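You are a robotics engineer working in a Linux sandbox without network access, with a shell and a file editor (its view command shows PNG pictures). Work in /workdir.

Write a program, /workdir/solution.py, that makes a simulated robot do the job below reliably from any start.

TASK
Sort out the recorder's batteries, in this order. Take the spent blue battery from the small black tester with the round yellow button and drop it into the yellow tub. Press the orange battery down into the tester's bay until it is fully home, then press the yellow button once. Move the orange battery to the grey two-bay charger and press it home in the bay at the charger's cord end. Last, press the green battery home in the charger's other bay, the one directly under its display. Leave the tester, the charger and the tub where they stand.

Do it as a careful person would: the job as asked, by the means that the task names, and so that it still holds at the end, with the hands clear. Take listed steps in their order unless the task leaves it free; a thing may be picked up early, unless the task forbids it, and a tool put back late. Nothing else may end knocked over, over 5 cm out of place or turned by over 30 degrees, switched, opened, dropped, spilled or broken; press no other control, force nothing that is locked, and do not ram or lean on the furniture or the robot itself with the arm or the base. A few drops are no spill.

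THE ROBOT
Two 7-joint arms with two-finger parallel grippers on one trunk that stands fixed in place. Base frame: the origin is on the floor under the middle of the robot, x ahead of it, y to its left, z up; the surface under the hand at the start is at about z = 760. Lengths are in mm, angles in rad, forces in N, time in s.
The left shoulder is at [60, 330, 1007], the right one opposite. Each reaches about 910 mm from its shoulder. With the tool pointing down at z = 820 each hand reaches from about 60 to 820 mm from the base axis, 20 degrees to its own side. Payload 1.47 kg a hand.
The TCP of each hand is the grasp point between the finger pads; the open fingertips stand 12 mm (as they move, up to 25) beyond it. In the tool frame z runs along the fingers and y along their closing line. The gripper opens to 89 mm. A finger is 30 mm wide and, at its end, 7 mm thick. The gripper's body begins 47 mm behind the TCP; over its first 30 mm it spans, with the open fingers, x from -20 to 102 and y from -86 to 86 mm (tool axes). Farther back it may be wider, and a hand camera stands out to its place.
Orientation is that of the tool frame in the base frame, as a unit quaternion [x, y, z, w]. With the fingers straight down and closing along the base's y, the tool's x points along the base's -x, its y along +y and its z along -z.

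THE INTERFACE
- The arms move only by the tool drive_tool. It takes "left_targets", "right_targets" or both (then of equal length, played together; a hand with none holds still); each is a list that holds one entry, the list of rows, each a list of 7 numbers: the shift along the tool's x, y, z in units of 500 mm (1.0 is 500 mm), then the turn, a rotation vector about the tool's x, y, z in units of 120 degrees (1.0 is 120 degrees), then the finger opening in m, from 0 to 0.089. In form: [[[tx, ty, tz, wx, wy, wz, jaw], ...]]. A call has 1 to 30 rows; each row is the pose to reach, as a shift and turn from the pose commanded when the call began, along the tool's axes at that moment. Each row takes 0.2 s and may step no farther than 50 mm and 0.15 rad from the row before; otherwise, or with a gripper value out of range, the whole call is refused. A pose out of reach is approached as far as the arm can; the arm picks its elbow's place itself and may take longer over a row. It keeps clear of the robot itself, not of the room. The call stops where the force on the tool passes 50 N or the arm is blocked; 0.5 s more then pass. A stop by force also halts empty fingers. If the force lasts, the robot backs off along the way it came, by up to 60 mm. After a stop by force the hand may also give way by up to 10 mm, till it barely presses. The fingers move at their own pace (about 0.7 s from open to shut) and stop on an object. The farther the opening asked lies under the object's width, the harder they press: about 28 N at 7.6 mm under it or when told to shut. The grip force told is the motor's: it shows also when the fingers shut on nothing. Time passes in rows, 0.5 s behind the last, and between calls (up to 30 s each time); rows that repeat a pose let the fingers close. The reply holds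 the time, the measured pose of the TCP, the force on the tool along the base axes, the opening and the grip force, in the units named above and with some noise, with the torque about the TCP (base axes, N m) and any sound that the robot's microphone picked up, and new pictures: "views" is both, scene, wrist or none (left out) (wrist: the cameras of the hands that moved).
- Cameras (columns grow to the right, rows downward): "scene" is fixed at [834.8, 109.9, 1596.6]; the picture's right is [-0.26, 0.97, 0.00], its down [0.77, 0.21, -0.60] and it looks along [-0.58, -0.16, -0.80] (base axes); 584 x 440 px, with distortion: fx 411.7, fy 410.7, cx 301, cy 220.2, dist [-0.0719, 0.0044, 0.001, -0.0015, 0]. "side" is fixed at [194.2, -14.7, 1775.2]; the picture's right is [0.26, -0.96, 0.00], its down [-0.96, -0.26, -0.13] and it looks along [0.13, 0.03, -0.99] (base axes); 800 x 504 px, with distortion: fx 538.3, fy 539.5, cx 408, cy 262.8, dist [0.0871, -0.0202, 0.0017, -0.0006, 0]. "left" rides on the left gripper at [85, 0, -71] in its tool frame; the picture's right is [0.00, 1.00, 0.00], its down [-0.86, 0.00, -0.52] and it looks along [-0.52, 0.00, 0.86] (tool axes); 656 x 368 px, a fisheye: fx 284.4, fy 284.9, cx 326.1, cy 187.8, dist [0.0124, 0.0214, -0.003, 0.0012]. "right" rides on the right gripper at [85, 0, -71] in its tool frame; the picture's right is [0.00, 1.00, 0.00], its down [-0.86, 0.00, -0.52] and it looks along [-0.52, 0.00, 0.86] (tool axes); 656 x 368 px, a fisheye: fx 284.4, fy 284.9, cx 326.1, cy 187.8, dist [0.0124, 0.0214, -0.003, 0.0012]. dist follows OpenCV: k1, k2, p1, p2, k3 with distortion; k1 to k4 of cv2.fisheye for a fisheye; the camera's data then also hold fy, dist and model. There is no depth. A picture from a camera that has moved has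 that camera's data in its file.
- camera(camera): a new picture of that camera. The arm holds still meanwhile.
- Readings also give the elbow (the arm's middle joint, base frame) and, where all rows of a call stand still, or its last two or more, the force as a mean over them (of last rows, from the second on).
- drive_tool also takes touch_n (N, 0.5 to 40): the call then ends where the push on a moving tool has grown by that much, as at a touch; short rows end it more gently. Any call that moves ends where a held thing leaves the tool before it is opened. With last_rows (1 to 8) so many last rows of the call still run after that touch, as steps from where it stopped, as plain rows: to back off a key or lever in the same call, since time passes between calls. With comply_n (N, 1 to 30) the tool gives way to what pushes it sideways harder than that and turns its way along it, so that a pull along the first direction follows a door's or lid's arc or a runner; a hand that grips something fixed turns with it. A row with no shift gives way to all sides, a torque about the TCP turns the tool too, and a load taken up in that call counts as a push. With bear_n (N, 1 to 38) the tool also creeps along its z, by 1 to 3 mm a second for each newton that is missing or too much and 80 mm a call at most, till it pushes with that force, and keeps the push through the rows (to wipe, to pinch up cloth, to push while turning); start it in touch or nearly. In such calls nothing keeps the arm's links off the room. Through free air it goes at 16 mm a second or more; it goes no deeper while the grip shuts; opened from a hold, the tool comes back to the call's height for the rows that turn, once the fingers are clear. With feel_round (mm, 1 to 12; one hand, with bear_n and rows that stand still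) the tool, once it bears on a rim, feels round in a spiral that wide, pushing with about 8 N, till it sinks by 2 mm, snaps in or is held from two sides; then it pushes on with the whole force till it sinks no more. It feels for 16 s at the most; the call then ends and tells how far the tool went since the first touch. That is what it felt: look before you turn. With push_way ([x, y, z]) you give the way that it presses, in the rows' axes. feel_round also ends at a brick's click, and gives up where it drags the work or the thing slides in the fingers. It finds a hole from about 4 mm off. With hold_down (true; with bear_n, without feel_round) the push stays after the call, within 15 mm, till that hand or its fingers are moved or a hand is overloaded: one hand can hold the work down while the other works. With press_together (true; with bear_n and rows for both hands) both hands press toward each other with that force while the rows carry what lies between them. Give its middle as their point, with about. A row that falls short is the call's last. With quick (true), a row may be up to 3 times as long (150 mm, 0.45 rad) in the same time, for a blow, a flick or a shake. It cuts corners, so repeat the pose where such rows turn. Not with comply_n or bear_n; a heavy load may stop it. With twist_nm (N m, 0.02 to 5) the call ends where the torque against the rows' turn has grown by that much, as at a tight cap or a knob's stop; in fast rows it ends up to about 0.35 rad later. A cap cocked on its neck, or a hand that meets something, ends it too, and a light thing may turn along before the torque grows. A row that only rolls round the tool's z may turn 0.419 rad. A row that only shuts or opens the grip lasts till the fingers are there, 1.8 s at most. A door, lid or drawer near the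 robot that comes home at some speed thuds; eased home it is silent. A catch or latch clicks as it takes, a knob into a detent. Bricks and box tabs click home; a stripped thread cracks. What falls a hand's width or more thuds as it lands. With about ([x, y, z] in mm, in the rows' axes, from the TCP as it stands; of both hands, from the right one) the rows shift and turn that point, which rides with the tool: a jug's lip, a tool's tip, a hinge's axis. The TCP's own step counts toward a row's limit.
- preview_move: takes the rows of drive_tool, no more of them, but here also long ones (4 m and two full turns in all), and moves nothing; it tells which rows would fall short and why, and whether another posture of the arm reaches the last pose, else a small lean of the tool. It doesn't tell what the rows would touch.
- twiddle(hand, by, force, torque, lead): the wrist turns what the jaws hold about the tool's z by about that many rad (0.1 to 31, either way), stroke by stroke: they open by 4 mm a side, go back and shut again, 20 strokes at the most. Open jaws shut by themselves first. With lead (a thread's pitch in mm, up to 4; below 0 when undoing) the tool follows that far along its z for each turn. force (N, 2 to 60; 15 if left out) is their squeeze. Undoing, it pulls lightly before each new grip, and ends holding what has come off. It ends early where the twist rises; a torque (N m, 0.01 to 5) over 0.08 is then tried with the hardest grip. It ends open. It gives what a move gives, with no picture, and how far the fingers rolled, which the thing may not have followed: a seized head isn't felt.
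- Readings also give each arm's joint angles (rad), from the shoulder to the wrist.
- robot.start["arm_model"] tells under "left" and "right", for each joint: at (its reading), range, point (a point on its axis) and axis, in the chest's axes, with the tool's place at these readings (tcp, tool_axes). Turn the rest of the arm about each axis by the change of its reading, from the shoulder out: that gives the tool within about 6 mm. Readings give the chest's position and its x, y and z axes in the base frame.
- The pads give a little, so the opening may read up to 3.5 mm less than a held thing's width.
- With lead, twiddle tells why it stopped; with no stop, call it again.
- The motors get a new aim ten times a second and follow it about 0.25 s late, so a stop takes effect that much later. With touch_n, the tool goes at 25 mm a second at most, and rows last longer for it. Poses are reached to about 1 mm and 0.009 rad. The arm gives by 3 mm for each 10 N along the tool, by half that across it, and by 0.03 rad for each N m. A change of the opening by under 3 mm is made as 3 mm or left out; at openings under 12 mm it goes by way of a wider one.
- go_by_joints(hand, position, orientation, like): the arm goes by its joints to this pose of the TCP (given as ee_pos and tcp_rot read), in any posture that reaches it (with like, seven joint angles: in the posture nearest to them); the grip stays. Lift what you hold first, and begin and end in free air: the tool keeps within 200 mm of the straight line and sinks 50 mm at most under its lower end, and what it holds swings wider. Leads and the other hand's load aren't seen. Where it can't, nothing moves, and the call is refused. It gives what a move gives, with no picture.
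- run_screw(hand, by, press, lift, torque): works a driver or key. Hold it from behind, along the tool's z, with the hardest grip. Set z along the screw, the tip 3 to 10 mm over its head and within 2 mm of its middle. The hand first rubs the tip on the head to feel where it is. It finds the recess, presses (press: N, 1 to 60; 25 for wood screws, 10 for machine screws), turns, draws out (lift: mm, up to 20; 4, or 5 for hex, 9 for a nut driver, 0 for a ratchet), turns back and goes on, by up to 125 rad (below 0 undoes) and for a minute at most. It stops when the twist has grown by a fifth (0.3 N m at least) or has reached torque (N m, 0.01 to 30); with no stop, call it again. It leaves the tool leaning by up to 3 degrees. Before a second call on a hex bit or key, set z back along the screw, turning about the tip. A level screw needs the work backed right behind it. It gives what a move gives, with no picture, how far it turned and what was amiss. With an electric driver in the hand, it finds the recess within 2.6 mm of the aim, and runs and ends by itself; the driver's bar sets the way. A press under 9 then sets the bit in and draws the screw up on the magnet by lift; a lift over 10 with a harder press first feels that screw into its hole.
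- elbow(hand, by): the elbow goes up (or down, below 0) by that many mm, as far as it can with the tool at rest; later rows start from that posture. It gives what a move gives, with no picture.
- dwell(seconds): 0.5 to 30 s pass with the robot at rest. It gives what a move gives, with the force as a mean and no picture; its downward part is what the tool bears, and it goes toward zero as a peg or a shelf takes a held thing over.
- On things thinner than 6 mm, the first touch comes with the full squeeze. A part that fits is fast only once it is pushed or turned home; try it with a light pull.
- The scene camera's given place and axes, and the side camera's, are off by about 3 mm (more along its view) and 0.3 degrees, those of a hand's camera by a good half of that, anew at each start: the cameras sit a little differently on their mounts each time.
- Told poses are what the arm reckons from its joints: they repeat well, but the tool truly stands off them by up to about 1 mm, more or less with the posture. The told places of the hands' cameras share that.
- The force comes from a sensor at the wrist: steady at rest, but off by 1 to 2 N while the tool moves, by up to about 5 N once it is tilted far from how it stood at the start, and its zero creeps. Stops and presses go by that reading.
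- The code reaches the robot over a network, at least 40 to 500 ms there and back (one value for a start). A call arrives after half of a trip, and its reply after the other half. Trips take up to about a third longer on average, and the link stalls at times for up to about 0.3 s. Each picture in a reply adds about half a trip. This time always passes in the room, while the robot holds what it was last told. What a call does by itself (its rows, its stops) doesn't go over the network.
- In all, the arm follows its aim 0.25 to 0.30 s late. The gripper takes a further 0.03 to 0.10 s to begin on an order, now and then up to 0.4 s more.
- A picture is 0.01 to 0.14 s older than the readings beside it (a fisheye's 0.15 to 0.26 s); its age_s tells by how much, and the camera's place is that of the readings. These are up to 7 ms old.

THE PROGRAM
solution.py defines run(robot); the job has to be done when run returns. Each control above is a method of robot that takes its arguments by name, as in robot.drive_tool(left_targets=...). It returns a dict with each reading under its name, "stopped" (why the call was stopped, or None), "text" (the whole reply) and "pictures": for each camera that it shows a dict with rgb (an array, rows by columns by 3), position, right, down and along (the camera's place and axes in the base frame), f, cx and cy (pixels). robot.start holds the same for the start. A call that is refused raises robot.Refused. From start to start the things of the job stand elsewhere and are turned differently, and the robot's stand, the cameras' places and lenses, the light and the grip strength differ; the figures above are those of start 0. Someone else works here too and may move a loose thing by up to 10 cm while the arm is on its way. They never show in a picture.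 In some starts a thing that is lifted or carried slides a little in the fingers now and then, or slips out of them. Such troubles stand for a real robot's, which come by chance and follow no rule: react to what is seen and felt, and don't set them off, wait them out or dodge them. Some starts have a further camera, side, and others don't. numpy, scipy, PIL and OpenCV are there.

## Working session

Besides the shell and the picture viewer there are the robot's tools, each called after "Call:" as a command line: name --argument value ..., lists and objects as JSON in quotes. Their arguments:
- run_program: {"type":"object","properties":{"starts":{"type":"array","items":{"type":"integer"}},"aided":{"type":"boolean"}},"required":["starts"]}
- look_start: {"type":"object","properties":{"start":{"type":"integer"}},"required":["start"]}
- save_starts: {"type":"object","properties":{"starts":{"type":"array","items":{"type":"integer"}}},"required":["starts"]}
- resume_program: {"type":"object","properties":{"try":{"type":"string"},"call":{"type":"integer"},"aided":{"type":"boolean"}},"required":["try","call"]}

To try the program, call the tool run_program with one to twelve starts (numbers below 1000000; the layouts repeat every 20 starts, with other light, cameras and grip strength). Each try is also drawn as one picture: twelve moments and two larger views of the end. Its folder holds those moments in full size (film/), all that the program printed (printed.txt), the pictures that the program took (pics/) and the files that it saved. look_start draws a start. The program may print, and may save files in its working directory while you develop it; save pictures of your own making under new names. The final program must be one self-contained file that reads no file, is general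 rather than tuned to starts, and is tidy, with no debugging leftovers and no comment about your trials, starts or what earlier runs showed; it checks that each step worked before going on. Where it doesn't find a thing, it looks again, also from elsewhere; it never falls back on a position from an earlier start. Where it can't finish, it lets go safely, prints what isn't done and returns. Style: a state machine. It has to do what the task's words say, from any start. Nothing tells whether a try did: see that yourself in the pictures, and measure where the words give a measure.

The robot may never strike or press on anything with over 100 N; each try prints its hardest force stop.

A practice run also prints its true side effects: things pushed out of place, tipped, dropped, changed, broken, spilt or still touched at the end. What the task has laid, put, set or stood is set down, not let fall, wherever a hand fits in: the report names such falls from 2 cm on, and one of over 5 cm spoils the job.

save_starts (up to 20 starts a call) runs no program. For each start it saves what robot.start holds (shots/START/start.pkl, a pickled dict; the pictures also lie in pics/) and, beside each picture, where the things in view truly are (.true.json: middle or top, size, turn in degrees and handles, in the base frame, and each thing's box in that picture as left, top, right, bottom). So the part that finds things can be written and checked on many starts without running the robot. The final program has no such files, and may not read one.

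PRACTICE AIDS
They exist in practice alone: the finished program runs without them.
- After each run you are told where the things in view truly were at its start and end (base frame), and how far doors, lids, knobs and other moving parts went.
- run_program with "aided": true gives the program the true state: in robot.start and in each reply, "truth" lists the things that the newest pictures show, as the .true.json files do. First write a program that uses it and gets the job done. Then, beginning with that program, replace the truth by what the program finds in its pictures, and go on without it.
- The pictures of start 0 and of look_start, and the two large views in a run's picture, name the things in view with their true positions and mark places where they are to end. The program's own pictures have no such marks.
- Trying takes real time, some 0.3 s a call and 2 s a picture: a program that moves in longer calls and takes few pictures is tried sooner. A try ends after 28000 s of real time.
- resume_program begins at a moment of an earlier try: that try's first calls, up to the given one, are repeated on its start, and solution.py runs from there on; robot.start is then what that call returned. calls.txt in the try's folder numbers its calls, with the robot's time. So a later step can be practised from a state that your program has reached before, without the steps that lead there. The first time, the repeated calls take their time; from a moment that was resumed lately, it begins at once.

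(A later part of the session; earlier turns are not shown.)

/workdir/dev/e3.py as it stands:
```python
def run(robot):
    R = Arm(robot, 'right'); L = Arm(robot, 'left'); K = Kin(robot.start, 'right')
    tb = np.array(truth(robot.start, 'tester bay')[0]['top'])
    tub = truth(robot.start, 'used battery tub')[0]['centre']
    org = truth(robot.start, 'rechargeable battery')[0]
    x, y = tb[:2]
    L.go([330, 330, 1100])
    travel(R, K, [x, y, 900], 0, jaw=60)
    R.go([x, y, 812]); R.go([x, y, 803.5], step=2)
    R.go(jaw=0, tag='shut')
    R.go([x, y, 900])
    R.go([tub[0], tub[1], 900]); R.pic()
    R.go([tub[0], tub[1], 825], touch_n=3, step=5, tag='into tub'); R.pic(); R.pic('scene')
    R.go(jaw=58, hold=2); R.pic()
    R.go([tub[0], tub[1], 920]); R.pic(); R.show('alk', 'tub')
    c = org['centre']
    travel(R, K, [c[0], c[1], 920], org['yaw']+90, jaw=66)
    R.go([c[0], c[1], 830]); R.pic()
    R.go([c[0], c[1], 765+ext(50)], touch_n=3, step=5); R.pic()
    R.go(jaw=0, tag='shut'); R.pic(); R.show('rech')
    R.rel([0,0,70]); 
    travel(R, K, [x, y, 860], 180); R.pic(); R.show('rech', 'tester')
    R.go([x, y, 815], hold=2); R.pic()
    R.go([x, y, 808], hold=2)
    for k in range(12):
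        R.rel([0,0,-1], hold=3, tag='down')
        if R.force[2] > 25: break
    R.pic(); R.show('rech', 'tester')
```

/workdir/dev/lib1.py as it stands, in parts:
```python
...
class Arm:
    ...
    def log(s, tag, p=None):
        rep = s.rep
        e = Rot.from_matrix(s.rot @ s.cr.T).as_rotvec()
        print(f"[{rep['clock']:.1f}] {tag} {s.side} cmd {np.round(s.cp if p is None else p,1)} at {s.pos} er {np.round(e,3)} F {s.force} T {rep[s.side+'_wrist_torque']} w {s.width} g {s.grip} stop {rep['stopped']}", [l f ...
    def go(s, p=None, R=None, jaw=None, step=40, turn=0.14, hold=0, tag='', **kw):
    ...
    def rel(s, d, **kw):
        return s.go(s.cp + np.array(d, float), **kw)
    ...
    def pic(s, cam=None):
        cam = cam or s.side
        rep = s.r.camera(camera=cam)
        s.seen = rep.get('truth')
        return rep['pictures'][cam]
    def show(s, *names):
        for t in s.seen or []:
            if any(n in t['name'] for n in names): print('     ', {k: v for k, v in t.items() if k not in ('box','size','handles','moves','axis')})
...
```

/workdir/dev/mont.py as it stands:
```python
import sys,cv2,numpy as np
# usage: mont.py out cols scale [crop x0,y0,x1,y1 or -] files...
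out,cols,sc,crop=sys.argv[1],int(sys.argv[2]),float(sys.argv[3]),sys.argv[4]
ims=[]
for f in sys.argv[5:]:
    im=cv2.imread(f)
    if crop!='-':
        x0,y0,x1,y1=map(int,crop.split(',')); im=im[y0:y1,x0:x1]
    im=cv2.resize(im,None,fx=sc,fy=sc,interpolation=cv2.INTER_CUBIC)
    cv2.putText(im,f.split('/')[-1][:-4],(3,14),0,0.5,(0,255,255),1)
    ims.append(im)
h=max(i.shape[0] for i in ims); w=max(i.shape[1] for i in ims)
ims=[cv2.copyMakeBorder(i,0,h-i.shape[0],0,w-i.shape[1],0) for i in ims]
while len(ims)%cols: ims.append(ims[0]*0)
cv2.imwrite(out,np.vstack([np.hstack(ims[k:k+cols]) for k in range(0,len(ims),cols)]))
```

```bash
cd /workdir; head -30 runs/004_start0/printed.txt | cut -c1-400; P=runs/004_start0/pics; python3 dev/mont.py v/a.png 3 0.9 - $(ls $P/*.png | tail -n +5 | head -9)
```

```text
[2.5]  left cmd [ 330.  330. 1100.] at [ 330.8  329.3 1100.3] er [0. 0. 0.] F [ 0.   0.  -0.2] T [0.0, 0.0, 0.01] w 88.8 g 0.1 stop None []
[5.1]  right cmd [519. -90. 900.] at [518.7 -90.  899.9] er [-0.002  0.002 -0.   ] F [-0.4  0.2 -0.1] T [-0.03, -0.06, 0.0] w 59.9 g 0.0 stop None []
   q [1.063, 0.279, -0.627, 1.95, 0.195, 0.976, -2.798]
[6.5]  right cmd [519. -90. 812.] at [518.7 -89.7 811.5] er [-0.002  0.002 -0.   ] F [0.  0.4 0.5] T [-0.06, 0.0, 0.01] w 59.9 g 0.1 stop None []
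[8.3]  right cmd [519.  -90.  803.5] at [519.  -89.4 803.7] er [-0.002  0.     0.   ] F [0.2 0.3 0.2] T [-0.06, 0.03, 0.01] w 59.9 g 0.1 stop None []
[10.0] shut right cmd [519.  -90.  803.5] at [518.9 -89.5 803.7] er [0. 0. 0.] F [0.  0.3 0.3] T [-0.06, 0.0, 0.01] w 50.3 g 27.6 stop None []
[11.4]  right cmd [519. -90. 900.] at [518.6 -89.7 900.2] er [-0.002  0.002 -0.   ] F [ 0.2  0.5 -0.2] T [-0.07, 0.03, 0.0] w 50.3 g 27.7 stop None []
[13.6]  right cmd [295. -41. 900.] at [294.7 -41.  900.3] er [0. 0. 0.] F [ 0.3 -0.1 -0.2] T [0.02, 0.04, 0.0] w 50.3 g 28.1 stop None []
[17.8] into tub right cmd [295. -41. 825.] at [295.1 -40.4 825.2] er [-0.002  0.     0.   ] F [0.3 0.4 0. ] T [-0.05, 0.04, 0.01] w 50.3 g 27.8 stop None []
[20.2]  right cmd [295. -41. 825.] at [295.1 -40.4 825.5] er [0. 0. 0.] F [0.5 0.4 0.2] T [-0.04, 0.06, 0.01] w 57.7 g 0.2 stop None []
[22.0]  right cmd [295. -41. 920.] at [295.  -41.3 919.9] er [0. 0. 0.] F [ 0.2  0.1 -0.2] T [-0.02, 0.04, 0.01] w 57.7 g 0.0 stop None []
      {'name': 'alkaline battery', 'centre': [294.0, -41.0, 866.0], 'yaw': 90.0, 'tilt': 5, 'foot_top_z': [858.0, 873.0]}
      {'name': 'used battery tub', 'centre': [295.0, -41.0, 897.0], 'yaw': 96.0, 'tilt': 0, 'foot_top_z': [854.0, 940.0]}
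[24.9]  right cmd [366.5 -83.  920. ] at [367.1 -83.1 919.7] er [ 0.004  0.002 -0.004] F [ 0.3  0.8 -0.6] T [-0.14, 0.04, 0.01] w 63.6 g 0.1 stop None []
[27.3]  right cmd [ 438. -125.  920.] at [ 438.1 -125.   920. ] er [ 0.002  0.004 -0.002] F [ 0.3  0.  -0.6] T [0.01, 0.05, 0.01] w 63.6 g 0.0 stop None []
   q [0.955, -0.08, -0.45, 2.264, -0.04, 0.953, -0.518]
[28.9]  right cmd [ 438. -125.  830.] at [ 438.5 -125.3  839.5] er [0. 0. 0.] F [-0.5  0.2  2.3] T [-0.04, -0.04, 0.01] w 63.6 g 0.0 stop stopped in row 3 (right hand): the force on the tool passed its limit at 50 N (the readings are from after the stop); the commanded pose is now the measured one ['stops so far: 1, the hardest at 50 N', 'stopped in row 3 (right hand): the force on the tool passed
[30.5]  right cmd [ 438.  -125.   787.6] at [ 438.4 -125.3  839.5] er [0. 0. 0.] F [-0.7  0.2  0.7] T [-0.1, -0.07, 0.0] w 63.6 g 0.0 stop stopped in row 2 (right hand): the force on the tool changed by as much as was asked; the commanded pose now lies on the row's line, as far along as the tool got ['stops so far: 1, the hardest at 50 N', "stopped in row 2 (right hand): the force on the tool chan
[32.5] shut right cmd [ 438.4 -125.3  839.5] at [ 438.5 -125.   839.7] er [-0.001 -0.003  0.   ] F [0.1 0.6 0.4] T [-0.07, 0.01, 0.01] w 0.0 g 22.7 stop None ['stops so far: 1, the hardest at 50 N']
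      {'name': 'rechargeable battery', 'centre': [436.0, -131.0, 767.0], 'yaw': 157.0, 'tilt': 40, 'foot_top_z': [757.0, 777.0]}
      {'name': 'rechargeable battery', 'centre': [585.0, 117.0, 767.0], 'yaw': -24.0, 'tilt': 0, 'foot_top_z': [760.0, 774.0]}
[34.1]  right cmd [ 438.4 -125.3  909.5] at [ 438.4 -125.4  910. ] er [ 0.    -0.004  0.   ] F [0.3 0.4 0.2] T [-0.06, 0.05, -0.01] w 0.0 g 23.0 stop None ['stops so far: 1, the hardest at 50 N']
[36.6]  right cmd [519. -90. 860.] at [518.6 -89.7 859.5] er [ 0.    -0.     0.002] F [0.1 0.2 0.7] T [-0.05, 0.05, 0.0] w 0.0 g 22.6 stop None ['stops so far: 1, the hardest at 50 N']
   q [0.897, 0.314, -0.443, 2.0, 0.176, 0.862, 0.356]
      {'name': 'rechargeable battery', 'centre': [436.0, -131.0, 767.0], 'yaw': 157.0, 'tilt': 33, 'foot_top_z': [757.0, 777.0]}
      {'name': 'tester bay', 'top': [519.0, -90.0, 771.0], 'yaw': 90.0}
      {'name': 'rechargeable battery', 'centre': [585.0, 117.0, 767.0], 'yaw': -24.0, 'tilt': 0, 'foot_top_z': [760.0, 774.0]}
      {'name': 'battery tester', 'centre': [540.0, -90.0, 770.0], 'yaw': 90.0, 'tilt': 0, 'foot_top_z': [760.0, 781.0]}
[38.6]  right cmd [519. -90. 815.] at [519.1 -90.1 814.6] er [ 0.    -0.     0.002] F [0.2 0.3 0.9] T [-0.05, 0.06, 0.01] w 0.0 g 23.0 stop None ['stops so far: 1, the hardest at 50 N']
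[40.4]  right cmd [519. -90. 808.] at [520.1 -90.  811.9] er [ 0.    -0.     0.002] F [-1.2 -0.8  7.6] T [-0.12, 0.15, 0.03] w 0.0 g 21.7 stop None ['stops so far: 1, the hardest at 50 N']
```

View /workdir/v/a.png

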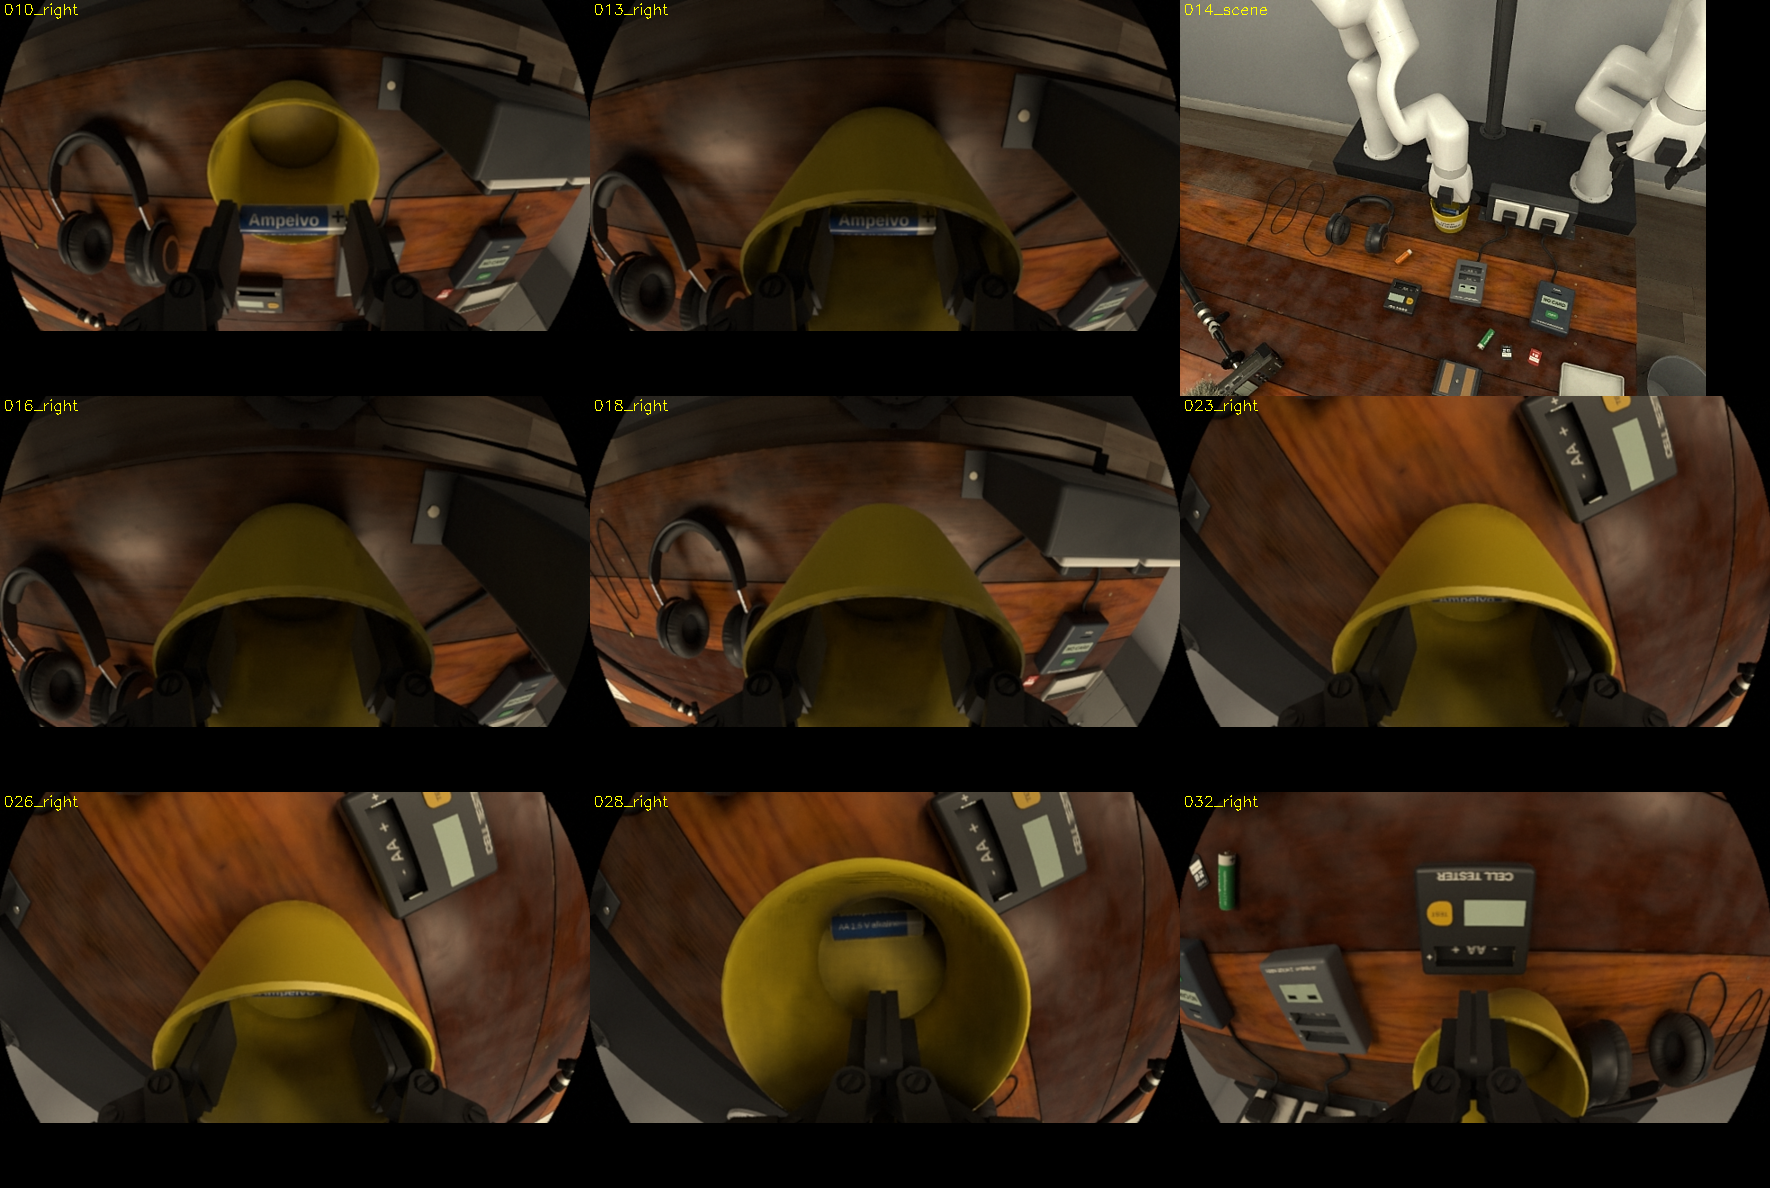

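```bash
cd /workdir; python3 - <<'E'
s=open('dev/e3.py').read()
s=s.replace("R.go([tub[0], tub[1], 900]); R.pic()","R.go([tub[0], tub[1], 900])")
s=s.replace("825], touch_n=3, step=5, tag='into tub'); R.pic(); R.pic('scene')","840], touch_n=3, step=5, tag='into tub')")
s=s.replace("R.go(jaw=58, hold=2); R.pic()","R.go(jaw=55, hold=2); R.pic(); R.go(jaw=30)")
open('dev/e3.py','w').write(s)
s=open('dev/lib1.py').read()
s=s.replace("stop {rep['stopped']}\"","stop {(rep['stopped'] or '')[:70]}\"").replace("'chest','clock'))","'chest','clock','stop'))")
open('dev/lib1.py','w').write(s)
E
cat dev/lib1.py dev/kin.py dev/e3.py > solution.py
```

```text
(no output)
```

Call:
run_program --starts '[0]' --aided true

```text
start 0: the program ran to its end; ended at 61 s after 40 calls; force stops 0; side effects: cell is still touched; picture: runs/005_start0/film.png
truly, at the start (base frame, mm): alkaline battery middle [519.0, -90.0, 779.0], turned 90.0 degrees; used battery tub middle [295.0, -41.0, 803.0], turned 96.0 degrees; rechargeable battery middle [438.0, -125.0, 767.0], turned 150.0 degrees; tester bay top [519.0, -90.0, 771.0], turned 90.0 degrees; test key middle [549.0, -69.0, 781.0], slid to -0.0 (shut 0.0, open 1.0); rear charger bay top [437.0, 48.0, 777.0], turned 94.0 degrees; rechargeable battery middle [585.0, 117.0, 767.0], turned -24.0 degrees; front charger bay top [459.0, 50.0, 777.0], turned 94.0 degrees; battery charger plug middle [287.0, 112.0, 828.0], turned 90.0 degrees; card backup drive plug middle [287.0, 208.0, 828.0], turned 90.0 degrees; battery charger cord middle [344.0, 81.0, 768.0]; card backup drive cord middle [350.0, 232.0, 768.0]; battery charger middle [465.0, 50.0, 773.0], turned 94.0 degrees; copy key middle [504.0,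 248.0, 792.0], slid to -0.0 (shut 0.0, open 1.0); card backup drive middle [480.0, 250.0, 776.0], turned 85.0 degrees; headphones middle [371.0, -250.0, 800.0], turned 90.0 degrees
truly, at the end (base frame, mm): alkaline battery middle [295.0, -41.0, 771.0], turned 90.0 degrees; used battery tub middle [295.0, -41.0, 803.0], turned 96.0 degrees; rechargeable battery middle [521.0, -88.0, 786.0], turned 90.0 degrees; tester bay top [519.0, -89.0, 771.0], turned 90.0 degrees; test key middle [549.0, -68.0, 781.0], slid to -0.0 (shut 0.0, open 1.0); rear charger bay top [437.0, 48.0, 777.0], turned 94.0 degrees; rechargeable battery middle [585.0, 117.0, 767.0], turned -24.0 degrees; front charger bay top [459.0, 50.0, 777.0], turned 94.0 degrees; battery tester middle [540.0, -89.0, 770.0], turned 90.0 degrees; battery charger middle [465.0, 50.0, 773.0], turned 94.0 degrees; headphones middle [371.0, -250.0, 800.0], turned 90.0 degrees; battery charger cord middle [344.0, 81.0, 768.0]; memory card middle [599.0, 167.0, 761.0], turned 102.0 degrees; rail mount middle [810.0, 80.0, 792.0], turned 90.0 degrees; card backup drive plug middle [287.0, 208.0, 828.0], turned 90.0 degrees; battery charger plug middle [287.0, 112.0, 828.0], turned 90.0 degrees
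truly, parts that move: test key slides from 0 (shut) to 1 (open) mm: -0 at the start, -0 to -0 on the way, -0 at the end; copy key slides from 0 (shut) to 1 (open) mm: -0 at the start, -0 to -0 on the way, -0 at the end
. 815.] at [518.6 -89.3 815. ] er [0.002 0.002 0.004] F [0.2 0.4 0.1] T [-0.06, 0.03, 0.0] w 50.3 g 27.6 stop  []
[41.5]  right cmd [519. -90. 808.] at [519.  -89.3 809. ] er [0.004 0.002 0.004] F [-0.1 -0.3  2.3] T [0.02, 0.06, 0.02] w 50.3 g 27.7 stop  []
[43.1] down right cmd [519. -90. 807.] at [519.2 -89.3 809. ] er [0.006 0.002 0.004] F [-0.8 -0.8  4.8] T [0.08, 0.08, 0.03] w 50.3 g 28.3 stop  []
[44.8] down right cmd [519. -90. 806.] at [519.2 -89.2 808.9] er [0.006 0.002 0.004] F [-0.3 -0.4  4.6] T [0.06, 0.11, 0.03] w 50.3 g 27.7 stop  []
[46.4] down right cmd [519. -90. 805.] at [519.9 -89.2 808.7] er [0.006 0.002 0.004] F [-1.5 -0.6  6.5] T [0.07, 0.04, 0.05] w 50.3 g 27.6 stop  []
[48.0] down right cmd [519. -90. 804.] at [519.9 -89.1 808.6] er [0.008 0.    0.004] F [-1.1 -0.8  7.6] T [0.12, 0.03, 0.04] w 50.3 g 27.7 stop  []
[49.6] down right cmd [519. -90. 803.] at [520.2 -89.1 808.6] er [0.012 0.    0.006] F [-2.  -0.3  9.2] T [0.19, 0.05, 0.06] w 50.3 g 28.2 stop  []
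[51.2] down right cmd [519. -90. 802.] at [520.7 -88.7 808.4] er [ 0.012 -0.002  0.004] F [-2.3 -1.7 10.8] T [0.19, 0.06, 0.07] w 50.3 g 28.3 stop  []
[52.8] down right cmd [519. -90. 801.] at [520.9 -88.7 808.3] er [ 0.016 -0.004  0.006] F [-2.  -0.5 12.3] T [0.24, 0.03, 0.05] w 50.3 g 27.6 stop  []
[54.4] down right cmd [519. -90. 800.] at [521.2 -88.7 808.1] er [ 0.018 -0.004  0.006] F [-2.4 -1.  13.5] T [0.26, 0.07, 0.07] w 50.3 g 27.9 stop  []
[56.0] down right cmd [519. -90. 799.] at [521.5 -88.7 807.5] er [ 0.018 -0.004  0.006] F [-2.8 -1.5 14.7] T [0.3, 0.09, 0.09] w 50.3 g 28.0 stop  []
[57.6] down right cmd [519. -90. 798.] at [521.6 -88.5 807.4] er [ 0.018 -0.006  0.004] F [-1.7 -1.8 15.2] T [0.26, 0.03, 0.05] w 50.3 g 28.5 stop  []
[59.2] down right cmd [519. -90. 797.] at [521.7 -88.5 807. ] er [ 0.02  -0.006  0.006] F [-1.7 -1.2 16.5] T [0.32, 0.09, 0.06] w 50.3 g 28.3 stop  []
[60.8] down right cmd [519. -90. 796.] at [521.6 -88.3 805.8] er [ 0.016 -0.006 -0.004] F [-2.5 -1.2 17.4] T [0.16, 0.13, -0.04] w 50.7 g 27.7 stop  []
      {'name': 'rechargeable battery', 'centre': [521.0, -88.0, 786.0], 'yaw': 90.0, 'tilt': 4, 'foot_top_z': [777.0, 795.0]}
      {'name': 'tester bay', 'top': [519.0, -89.0, 771.0], 'yaw': 90.0}
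      {'name': 'rechargeable battery', 'centre': [585.0, 117.0, 767.0], 'yaw': -24.0, 'tilt': 0, 'foot_top_z': [760.0, 774.0]}
      {'name': 'battery tester', 'centre': [540.0, -89.0, 770.0], 'yaw': 90.0, 'tilt': 0, 'foot_top_z': [760.0, 781.0]}
```

```bash
cd /workdir; D=$(ls -d runs/* | tail -1); tail -n +9 $D/printed.txt | cut -c1-250; P=$D/pics; python3 dev/mont.py v/a.png 3 0.9 - $(ls $P/*.png | tail -n +5 | head -9)
```

```text
[16.8] into tub right cmd [295. -41. 840.] at [294.9 -40.8 840.2] er [-0.002  0.     0.   ] F [-0.3 -0.1  0.3] T [0.0, -0.05, 0.01] w 50.3 g 27.7 stop  []
[18.4]  right cmd [295. -41. 840.] at [294.9 -40.8 840.4] er [-0.002  0.     0.   ] F [-0.2  0.   0.4] T [-0.01, -0.03, 0.01] w 55.1 g 0.0 stop  []
[20.5]  right cmd [295. -41. 840.] at [294.9 -40.8 840.4] er [-0.002  0.     0.   ] F [-0.4 -0.1  0.5] T [0.0, -0.07, 0.01] w 30.3 g 0.1 stop  []
[21.7]  right cmd [295. -41. 920.] at [295.5 -40.5 920.5] er [ 0.002 -0.002  0.   ] F [0.6 0.4 0.2] T [-0.05, 0.09, 0.0] w 30.3 g 0.1 stop  []
      {'name': 'alkaline battery', 'centre': [295.0, -41.0, 771.0], 'yaw': 90.0, 'tilt': 1, 'foot_top_z': [764.0, 778.0]}
      {'name': 'used battery tub', 'centre': [295.0, -41.0, 803.0], 'yaw': 96.0, 'tilt': 0, 'foot_top_z': [760.0, 845.0]}
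[24.5]  right cmd [366.5 -83.  920. ] at [366.9 -82.6 920. ] er [ 0.006 -0.001 -0.   ] F [0.2 0.6 0.3] T [-0.1, 0.03, 0.01] w 66.2 g 0.0 stop  []
[26.9]  right cmd [ 438. -125.  920.] at [ 438.5 -124.5  920.7] er [-0.     0.004 -0.003] F [0.  0.4 0.3] T [-0.08, 0.0, 0.0] w 66.2 g 0.1 stop  []
   q [0.918, -0.079, -0.415, 2.26, -0.037, 0.956, -0.52]
[28.3]  right cmd [ 438. -125.  830.] at [ 438.8 -124.9  830. ] er [-0.     0.004  0.   ] F [0.3 0.  0. ] T [0.0, 0.03, -0.01] w 66.2 g 0.1 stop  []
[31.4]  right cmd [ 438.  -125.   787.6] at [ 438.6 -124.7  787.7] er [0.001 0.003 0.002] F [-0.2  0.6  0.3] T [-0.09, -0.03, 0.01] w 66.2 g 0.1 stop  []
[33.7] shut right cmd [ 438.  -125.   787.6] at [ 438.6 -124.6  788.1] er [0.001 0.003 0.002] F [0.  0.3 0.1] T [-0.05, 0.0, 0.0] w 50.3 g 28.7 stop  []
      {'name': 'rechargeable battery', 'centre': [438.0, -125.0, 767.0], 'yaw': 150.0, 'tilt': 0, 'foot_top_z': [760.0, 774.0]}
      {'name': 'rechargeable battery', 'centre': [585.0, 117.0, 767.0], 'yaw': -24.0, 'tilt': 0, 'foot_top_z': [760.0, 774.0]}
[35.3]  right cmd [ 438.  -125.   857.6] at [ 437.8 -125.5  857.9] er [0.001 0.003 0.002] F [-0.1  0.6 -0.1] T [-0.09, -0.03, 0.0] w 50.3 g 27.7 stop  []
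[37.7]  right cmd [519. -90. 860.] at [519.4 -89.4 860. ] er [ 0.002  0.002 -0.   ] F [0.2 0.5 0.2] T [-0.09, 0.03, 0.0] w 50.3 g 28.0 stop  []
   q [1.009, 0.337, -0.565, 1.993, 0.236, 0.876, 0.316]
      {'name': 'rechargeable battery', 'centre': [518.0, -89.0, 839.0], 'yaw': 90.0, 'tilt': 0, 'foot_top_z': [832.0, 846.0]}
      {'name': 'tester bay', 'top': [519.0, -90.0, 771.0], 'yaw': 90.0}
      {'name': 'rechargeable battery', 'centre': [585.0, 117.0, 767.0], 'yaw': -24.0, 'tilt': 0, 'foot_top_z': [760.0, 774.0]}
      {'name': 'battery tester', 'centre': [540.0, -90.0, 770.0], 'yaw': 90.0, 'tilt': 0, 'foot_top_z': [760.0, 781.0]}
[39.7]  right cmd [519. -90. 815.] at [518.6 -89.3 815. ] er [0.002 0.002 0.004] F [0.2 0.4 0.1] T [-0.06, 0.03, 0.0] w 50.3 g 27.6 stop  []
[41.5]  right cmd [519. -90. 808.] at [519.  -89.3 809. ] er [0.004 0.002 0.004] F [-0.1 -0.3  2.3] T [0.02, 0.06, 0.02] w 50.3 g 27.7 stop  []
[43.1] down right cmd [519. -90. 807.] at [519.2 -89.3 809. ] er [0.006 0.002 0.004] F [-0.8 -0.8  4.8] T [0.08, 0.08, 0.03] w 50.3 g 28.3 stop  []
[44.8] down right cmd [519. -90. 806.] at [519.2 -89.2 808.9] er [0.006 0.002 0.004] F [-0.3 -0.4  4.6] T [0.06, 0.11, 0.03] w 50.3 g 27.7 stop  []
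[46.4] down right cmd [519. -90. 805.] at [519.9 -89.2 808.7] er [0.006 0.002 0.004] F [-1.5 -0.6  6.5] T [0.07, 0.04, 0.05] w 50.3 g 27.6 stop  []
[48.0] down right cmd [519. -90. 804.] at [519.9 -89.1 808.6] er [0.008 0.    0.004] F [-1.1 -0.8  7.6] T [0.12, 0.03, 0.04] w 50.3 g 27.7 stop  []
[49.6] down right cmd [519. -90. 803.] at [520.2 -89.1 808.6] er [0.012 0.    0.006] F [-2.  -0.3  9.2] T [0.19, 0.05, 0.06] w 50.3 g 28.2 stop  []
[51.2] down right cmd [519. -90. 802.] at [520.7 -88.7 808.4] er [ 0.012 -0.002  0.004] F [-2.3 -1.7 10.8] T [0.19, 0.06, 0.07] w 50.3 g 28.3 stop  []
[52.8] down right cmd [519. -90. 801.] at [520.9 -88.7 808.3] er [ 0.016 -0.004  0.006] F [-2.  -0.5 12.3] T [0.24, 0.03, 0.05] w 50.3 g 27.6 stop  []
[54.4] down right cmd [519. -90. 800.] at [521.2 -88.7 808.1] er [ 0.018 -0.004  0.006] F [-2.4 -1.  13.5] T [0.26, 0.07, 0.07] w 50.3 g 27.9 stop  []
[56.0] down right cmd [519. -90. 799.] at [521.5 -88.7 807.5] er [ 0.018 -0.004  0.006] F [-2.8 -1.5 14.7] T [0.3, 0.09, 0.09] w 50.3 g 28.0 stop  []
[57.6] down right cmd [519. -90. 798.] at [521.6 -88.5 807.4] er [ 0.018 -0.006  0.004] F [-1.7 -1.8 15.2] T [0.26, 0.03, 0.05] w 50.3 g 28.5 stop  []
[59.2] down right cmd [519. -90. 797.] at [521.7 -88.5 807. ] er [ 0.02  -0.006  0.006] F [-1.7 -1.2 16.5] T [0.32, 0.09, 0.06] w 50.3 g 28.3 stop  []
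[60.8] down right cmd [519. -90. 796.] at [521.6 -88.3 805.8] er [ 0.016 -0.006 -0.004] F [-2.5 -1.2 17.4] T [0.16, 0.13, -0.04] w 50.7 g 27.7 stop  []
      {'name': 'rechargeable battery', 'centre': [521.0, -88.0, 786.0], 'yaw': 90.0, 'tilt': 4, 'foot_top_z': [777.0, 795.0]}
      {'name': 'tester bay', 'top': [519.0, -89.0, 771.0], 'yaw': 90.0}
      {'name': 'rechargeable battery', 'centre': [585.0, 117.0, 767.0], 'yaw': -24.0, 'tilt': 0, 'foot_top_z': [760.0, 774.0]}
      {'name': 'battery tester', 'centre': [540.0, -89.0, 770.0], 'yaw': 90.0, 'tilt': 0, 'foot_top_z': [760.0, 781.0]}
```

View /workdir/v/a.png

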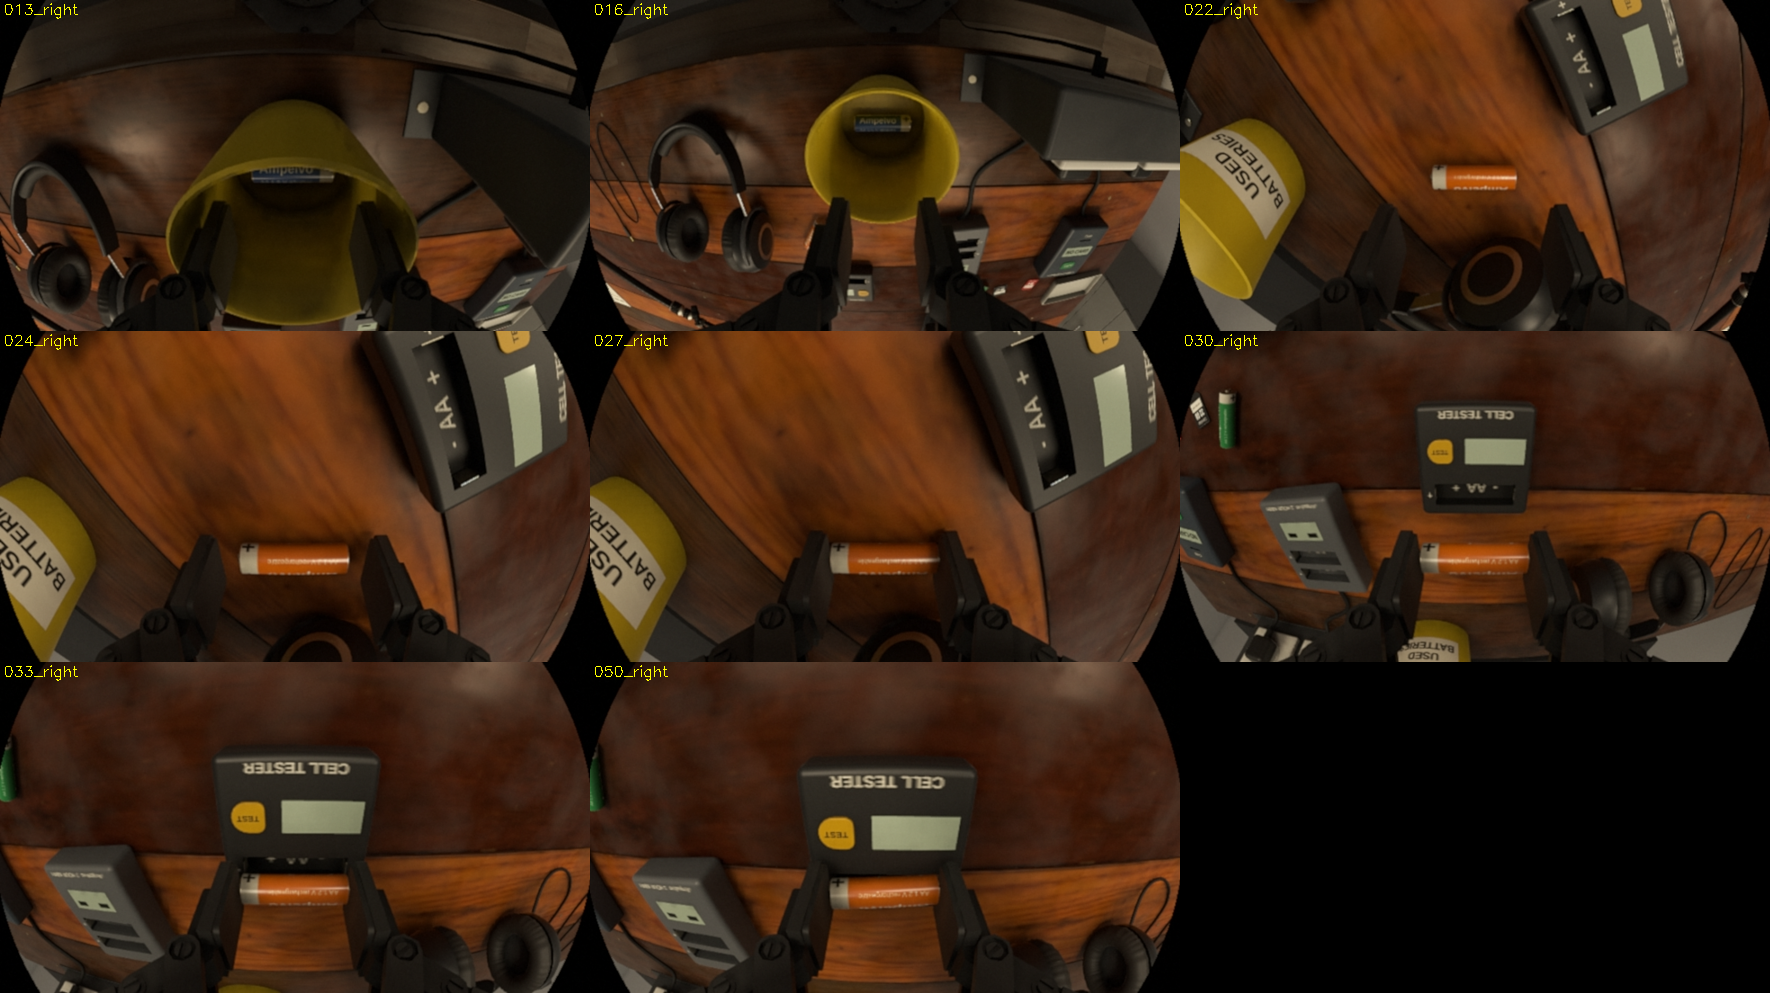

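```bash
cd /workdir; sed -n 22,28p runs/005_start0/calls.txt; cat > dev/e4.py <<'E'
def run(robot):
    R = Arm(robot, 'right'); R.jaw = 0
    x, y = 519, -90
    for dy in (-2.4, -2.0, -1.6, -1.2, -0.8, -0.4, 0, 0.4):
        R.go([x, y+dy, 813], hold=2)
        R.go([x, y+dy, 804], step=1, touch_n=2.5, tag=f'dy {dy}')
        R.go([x, y+dy, 813], hold=1)
    R.pic(); R.show('rech', 'tester')
E
cat dev/lib1.py dev/kin.py dev/e4.py > solution.py
```

```text
22 35.3 s drive_tool
23 37.7 s drive_tool
24 38.0 s camera
25 39.7 s drive_tool
26 40.0 s camera
27 41.5 s drive_tool
28 43.1 s drive_tool
```

Call:
resume_program --try "005_start0" --call 25 --aided true

```text
start 0: the program ran to its end; ended at 80 s after 25 calls; force stops 0; side effects: cell is still touched; picture: runs/006_start0/film.png
truly, at the start (base frame, mm): alkaline battery middle [519.0, -90.0, 779.0], turned 90.0 degrees; used battery tub middle [295.0, -41.0, 803.0], turned 96.0 degrees; rechargeable battery middle [438.0, -125.0, 767.0], turned 150.0 degrees; tester bay top [519.0, -90.0, 771.0], turned 90.0 degrees; test key middle [549.0, -69.0, 781.0], slid to -0.0 (shut 0.0, open 1.0); rear charger bay top [437.0, 48.0, 777.0], turned 94.0 degrees; rechargeable battery middle [585.0, 117.0, 767.0], turned -24.0 degrees; front charger bay top [459.0, 50.0, 777.0], turned 94.0 degrees; battery charger plug middle [287.0, 112.0, 828.0], turned 90.0 degrees; card backup drive plug middle [287.0, 208.0, 828.0], turned 90.0 degrees; battery charger cord middle [344.0, 81.0, 768.0]; card backup drive cord middle [350.0, 232.0, 768.0]; battery charger middle [465.0, 50.0, 773.0], turned 94.0 degrees; copy key middle [504.0, 248.0, 792.0], slid to -0.0 (shut 0.0, open 1.0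); card backup drive middle [480.0, 250.0, 776.0], turned 85.0 degrees; headphones middle [371.0, -250.0, 800.0], turned 90.0 degrees
truly, at the end (base frame, mm): alkaline battery middle [295.0, -41.0, 771.0], turned 90.0 degrees; used battery tub middle [295.0, -41.0, 803.0], turned 96.0 degrees; rechargeable battery middle [518.0, -89.0, 792.0], turned 90.0 degrees; tester bay top [519.0, -90.0, 771.0], turned 90.0 degrees; test key middle [549.0, -69.0, 781.0], slid to -0.0 (shut 0.0, open 1.0); rear charger bay top [437.0, 48.0, 777.0], turned 94.0 degrees; rechargeable battery middle [585.0, 117.0, 767.0], turned -24.0 degrees; front charger bay top [459.0, 50.0, 777.0], turned 94.0 degrees; battery tester middle [540.0, -90.0, 770.0], turned 90.0 degrees; battery charger middle [465.0, 50.0, 773.0], turned 94.0 degrees; headphones middle [371.0, -250.0, 800.0], turned 90.0 degrees; battery charger cord middle [344.0, 81.0, 768.0]; memory card middle [599.0, 167.0, 761.0], turned 102.0 degrees; rail mount middle [810.0, 80.0, 792.0], turned 90.0 degrees; card backup drive plug middle [287.0, 208.0, 828.0], turned 90.0 degrees; battery charger plug middle [287.0, 112.0, 828.0], turned 90.0 degrees
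truly, parts that move: test key slides from 0 (shut) to 1 (open) mm: -0 at the start, -0 to -0 on the way, -0 at the end; copy key slides from 0 (shut) to 1 (open) mm: -0 at the start, -0 to -0 on the way, -0 at the end
03, 0.08, 0.0] w 50.3 g 28.2 stop  []
[57.3] dy -1.2 right cmd [519.  -91.2 804. ] at [519.1 -91.2 809.1] er [0. 0. 0.] F [0.3 0.5 0.4] T [-0.07, 0.04, 0.01] w 50.3 g 27.6 stop stopped in row 7 (right hand): the force on the tool changed by as muc []
[58.5]  right cmd [519.  -91.2 813. ] at [518.6 -91.5 813.1] er [0. 0. 0.] F [ 0.3  0.6 -0.2] T [-0.1, 0.06, 0.0] w 50.3 g 27.1 stop  []
[59.9]  right cmd [519.  -90.8 813. ] at [518.7 -90.5 812.8] er [0. 0. 0.] F [0.5 0.4 0. ] T [-0.07, 0.09, 0.01] w 50.3 g 28.4 stop  []
[62.5] dy -0.8 right cmd [519.  -90.8 804. ] at [518.8 -90.9 803.9] er [0. 0. 0.] F [0.3 0.1 0.2] T [-0.04, 0.05, 0.02] w 50.3 g 28.2 stop  []
[63.7]  right cmd [519.  -90.8 813. ] at [518.2 -91.  812.9] er [0. 0. 0.] F [-0.2  0.4  0. ] T [-0.07, -0.02, 0.01] w 50.3 g 27.5 stop  []
[65.1]  right cmd [519.  -90.4 813. ] at [518.3 -91.  812.8] er [0. 0. 0.] F [ 0.   0.2 -0.1] T [-0.03, 0.01, 0.01] w 50.3 g 27.6 stop  []
[67.7] dy -0.4 right cmd [519.  -90.4 804. ] at [518.7 -90.9 803.9] er [0. 0. 0.] F [0.1 0.4 0. ] T [-0.08, 0.01, 0.01] w 50.3 g 27.6 stop  []
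[68.9]  right cmd [519.  -90.4 813. ] at [518.4 -90.9 812.6] er [0. 0. 0.] F [ 0.   0.5 -0.4] T [-0.09, 0.0, 0.0] w 50.3 g 27.2 stop  []
[70.3]  right cmd [519. -90. 813.] at [518.3 -90.  812.6] er [0. 0. 0.] F [ 0.2  0.4 -0.4] T [-0.07, 0.04, 0.0] w 50.3 g 27.6 stop  []
[73.0] dy 0 right cmd [519. -90. 804.] at [518.6 -89.7 803.6] er [0. 0. 0.] F [ 0.1  0.3 -0.2] T [-0.06, 0.02, 0.01] w 50.3 g 28.2 stop  []
[74.2]  right cmd [519. -90. 813.] at [518.7 -89.6 812.7] er [0. 0. 0.] F [ 0.7  0.3 -0.2] T [-0.06, 0.11, 0.0] w 50.3 g 28.2 stop  []
[75.6]  right cmd [519.  -89.6 813. ] at [518.7 -89.7 812.5] er [0. 0. 0.] F [ 0.6  0.3 -0.2] T [-0.05, 0.1, 0.01] w 50.3 g 27.4 stop  []
[78.2] dy 0.4 right cmd [519.  -89.6 804. ] at [519.1 -89.8 803.7] er [0. 0. 0.] F [0.6 0.1 0.1] T [-0.02, 0.09, 0.01] w 50.3 g 27.6 stop  []
[79.4]  right cmd [519.  -89.6 813. ] at [518.9 -89.9 812.9] er [0. 0. 0.] F [ 0.5  0.6 -0.2] T [-0.09, 0.08, 0.01] w 50.3 g 27.8 stop  []
      {'name': 'rechargeable battery', 'centre': [518.0, -89.0, 792.0], 'yaw': 90.0, 'tilt': 0, 'foot_top_z': [785.0, 799.0]}
      {'name': 'tester bay', 'top': [519.0, -90.0, 771.0], 'yaw': 90.0}
      {'name': 'rechargeable battery', 'centre': [585.0, 117.0, 767.0], 'yaw': -24.0, 'tilt': 0, 'foot_top_z': [760.0, 774.0]}
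      {'name': 'battery tester', 'centre': [540.0, -90.0, 770.0], 'yaw': 90.0, 'tilt': 0, 'foot_top_z': [760.0, 781.0]}
```

```bash
cd /workdir; D=$(ls -d runs/* | tail -1); echo $D; grep -v '\]  right' $D/printed.txt | cut -c1-250
```

```text
runs/006_start0
[43.1] dy -2.4 right cmd [519.  -92.4 804. ] at [519.9 -92.1 809.2] er [0. 0. 0.] F [0.2 0.4 0. ] T [-0.06, 0.02, 0.01] w 50.3 g 27.6 stop stopped in row 6 (right hand): the force on the tool changed by as muc []
[47.8] dy -2.0 right cmd [519. -92. 804.] at [518.9 -92.6 809.3] er [0. 0. 0.] F [0.3 0.6 0.4] T [-0.1, 0.03, 0.01] w 50.3 g 27.7 stop stopped in row 6 (right hand): the force on the tool changed by as muc []
[52.5] dy -1.6 right cmd [519.  -91.6 804. ] at [518.9 -91.5 809.1] er [0. 0. 0.] F [0.1 0.3 0.4] T [-0.06, 0.0, 0.01] w 50.3 g 27.2 stop stopped in row 6 (right hand): the force on the tool changed by as muc []
[57.3] dy -1.2 right cmd [519.  -91.2 804. ] at [519.1 -91.2 809.1] er [0. 0. 0.] F [0.3 0.5 0.4] T [-0.07, 0.04, 0.01] w 50.3 g 27.6 stop stopped in row 7 (right hand): the force on the tool changed by as muc []
[62.5] dy -0.8 right cmd [519.  -90.8 804. ] at [518.8 -90.9 803.9] er [0. 0. 0.] F [0.3 0.1 0.2] T [-0.04, 0.05, 0.02] w 50.3 g 28.2 stop  []
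[67.7] dy -0.4 right cmd [519.  -90.4 804. ] at [518.7 -90.9 803.9] er [0. 0. 0.] F [0.1 0.4 0. ] T [-0.08, 0.01, 0.01] w 50.3 g 27.6 stop  []
[73.0] dy 0 right cmd [519. -90. 804.] at [518.6 -89.7 803.6] er [0. 0. 0.] F [ 0.1  0.3 -0.2] T [-0.06, 0.02, 0.01] w 50.3 g 28.2 stop  []
[78.2] dy 0.4 right cmd [519.  -89.6 804. ] at [519.1 -89.8 803.7] er [0. 0. 0.] F [0.6 0.1 0.1] T [-0.02, 0.09, 0.01] w 50.3 g 27.6 stop  []
      {'name': 'rechargeable battery', 'centre': [518.0, -89.0, 792.0], 'yaw': 90.0, 'tilt': 0, 'foot_top_z': [785.0, 799.0]}
      {'name': 'tester bay', 'top': [519.0, -90.0, 771.0], 'yaw': 90.0}
      {'name': 'rechargeable battery', 'centre': [585.0, 117.0, 767.0], 'yaw': -24.0, 'tilt': 0, 'foot_top_z': [760.0, 774.0]}
      {'name': 'battery tester', 'centre': [540.0, -90.0, 770.0], 'yaw': 90.0, 'tilt': 0, 'foot_top_z': [760.0, 781.0]}
```

```bash
cd /workdir; cat > dev/e5.py <<'E'
def run(robot):
    R = Arm(robot, 'right'); R.jaw = 0
    x, y = 519, -90.4
    R.go([x, y, 813], hold=2)
    R.go([x, y, 800], step=1, touch_n=2.5, tag='in')
    R.pic(); R.show('rech', 'tester')
    R.rel([0,0,1]); R.go(jaw=56, hold=3, tag='open'); R.pic(); R.show('rech')
    R.go([x, y, 830]); R.go(jaw=20); R.pic(); R.show('rech')
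    R.go([x, y, 800], step=1, touch_n=2.5, tag='top')
    for k in range(12):
        R.rel([0,0,-1.5], hold=3, tag='down')
        if R.force[2] > 40: break
    R.pic(); R.show('rech', 'tester')
    R.go([x, y, 830]); R.pic(); R.show('rech', 'tester')
    R.go([549, -69, 830], jaw=0); R.pic()
    R.go([549+8, -69, 830]);
    R.go([549+8, -69, 800], step=1, touch_n=1.5, tag='key')
    for k in range(6):
        R.rel([0,0,-0.7], hold=3, tag='down'); R.pic(); R.show('test key')
        if R.force[2] > 12: break
    R.go([549, -69, 830]); R.pic()
    R.go([x, y, 830], jaw=58); R.pic()
    R.go([x, y, 803.4], step=3)
    R.go(jaw=0, tag='shut')
    for k in range(8):
        R.rel([0,0,1.5], hold=2, tag='lift')
    R.pic(); R.show('rech', 'tester')
E
cat dev/lib1.py dev/kin.py dev/e5.py > solution.py
```

```text
(no output)
```

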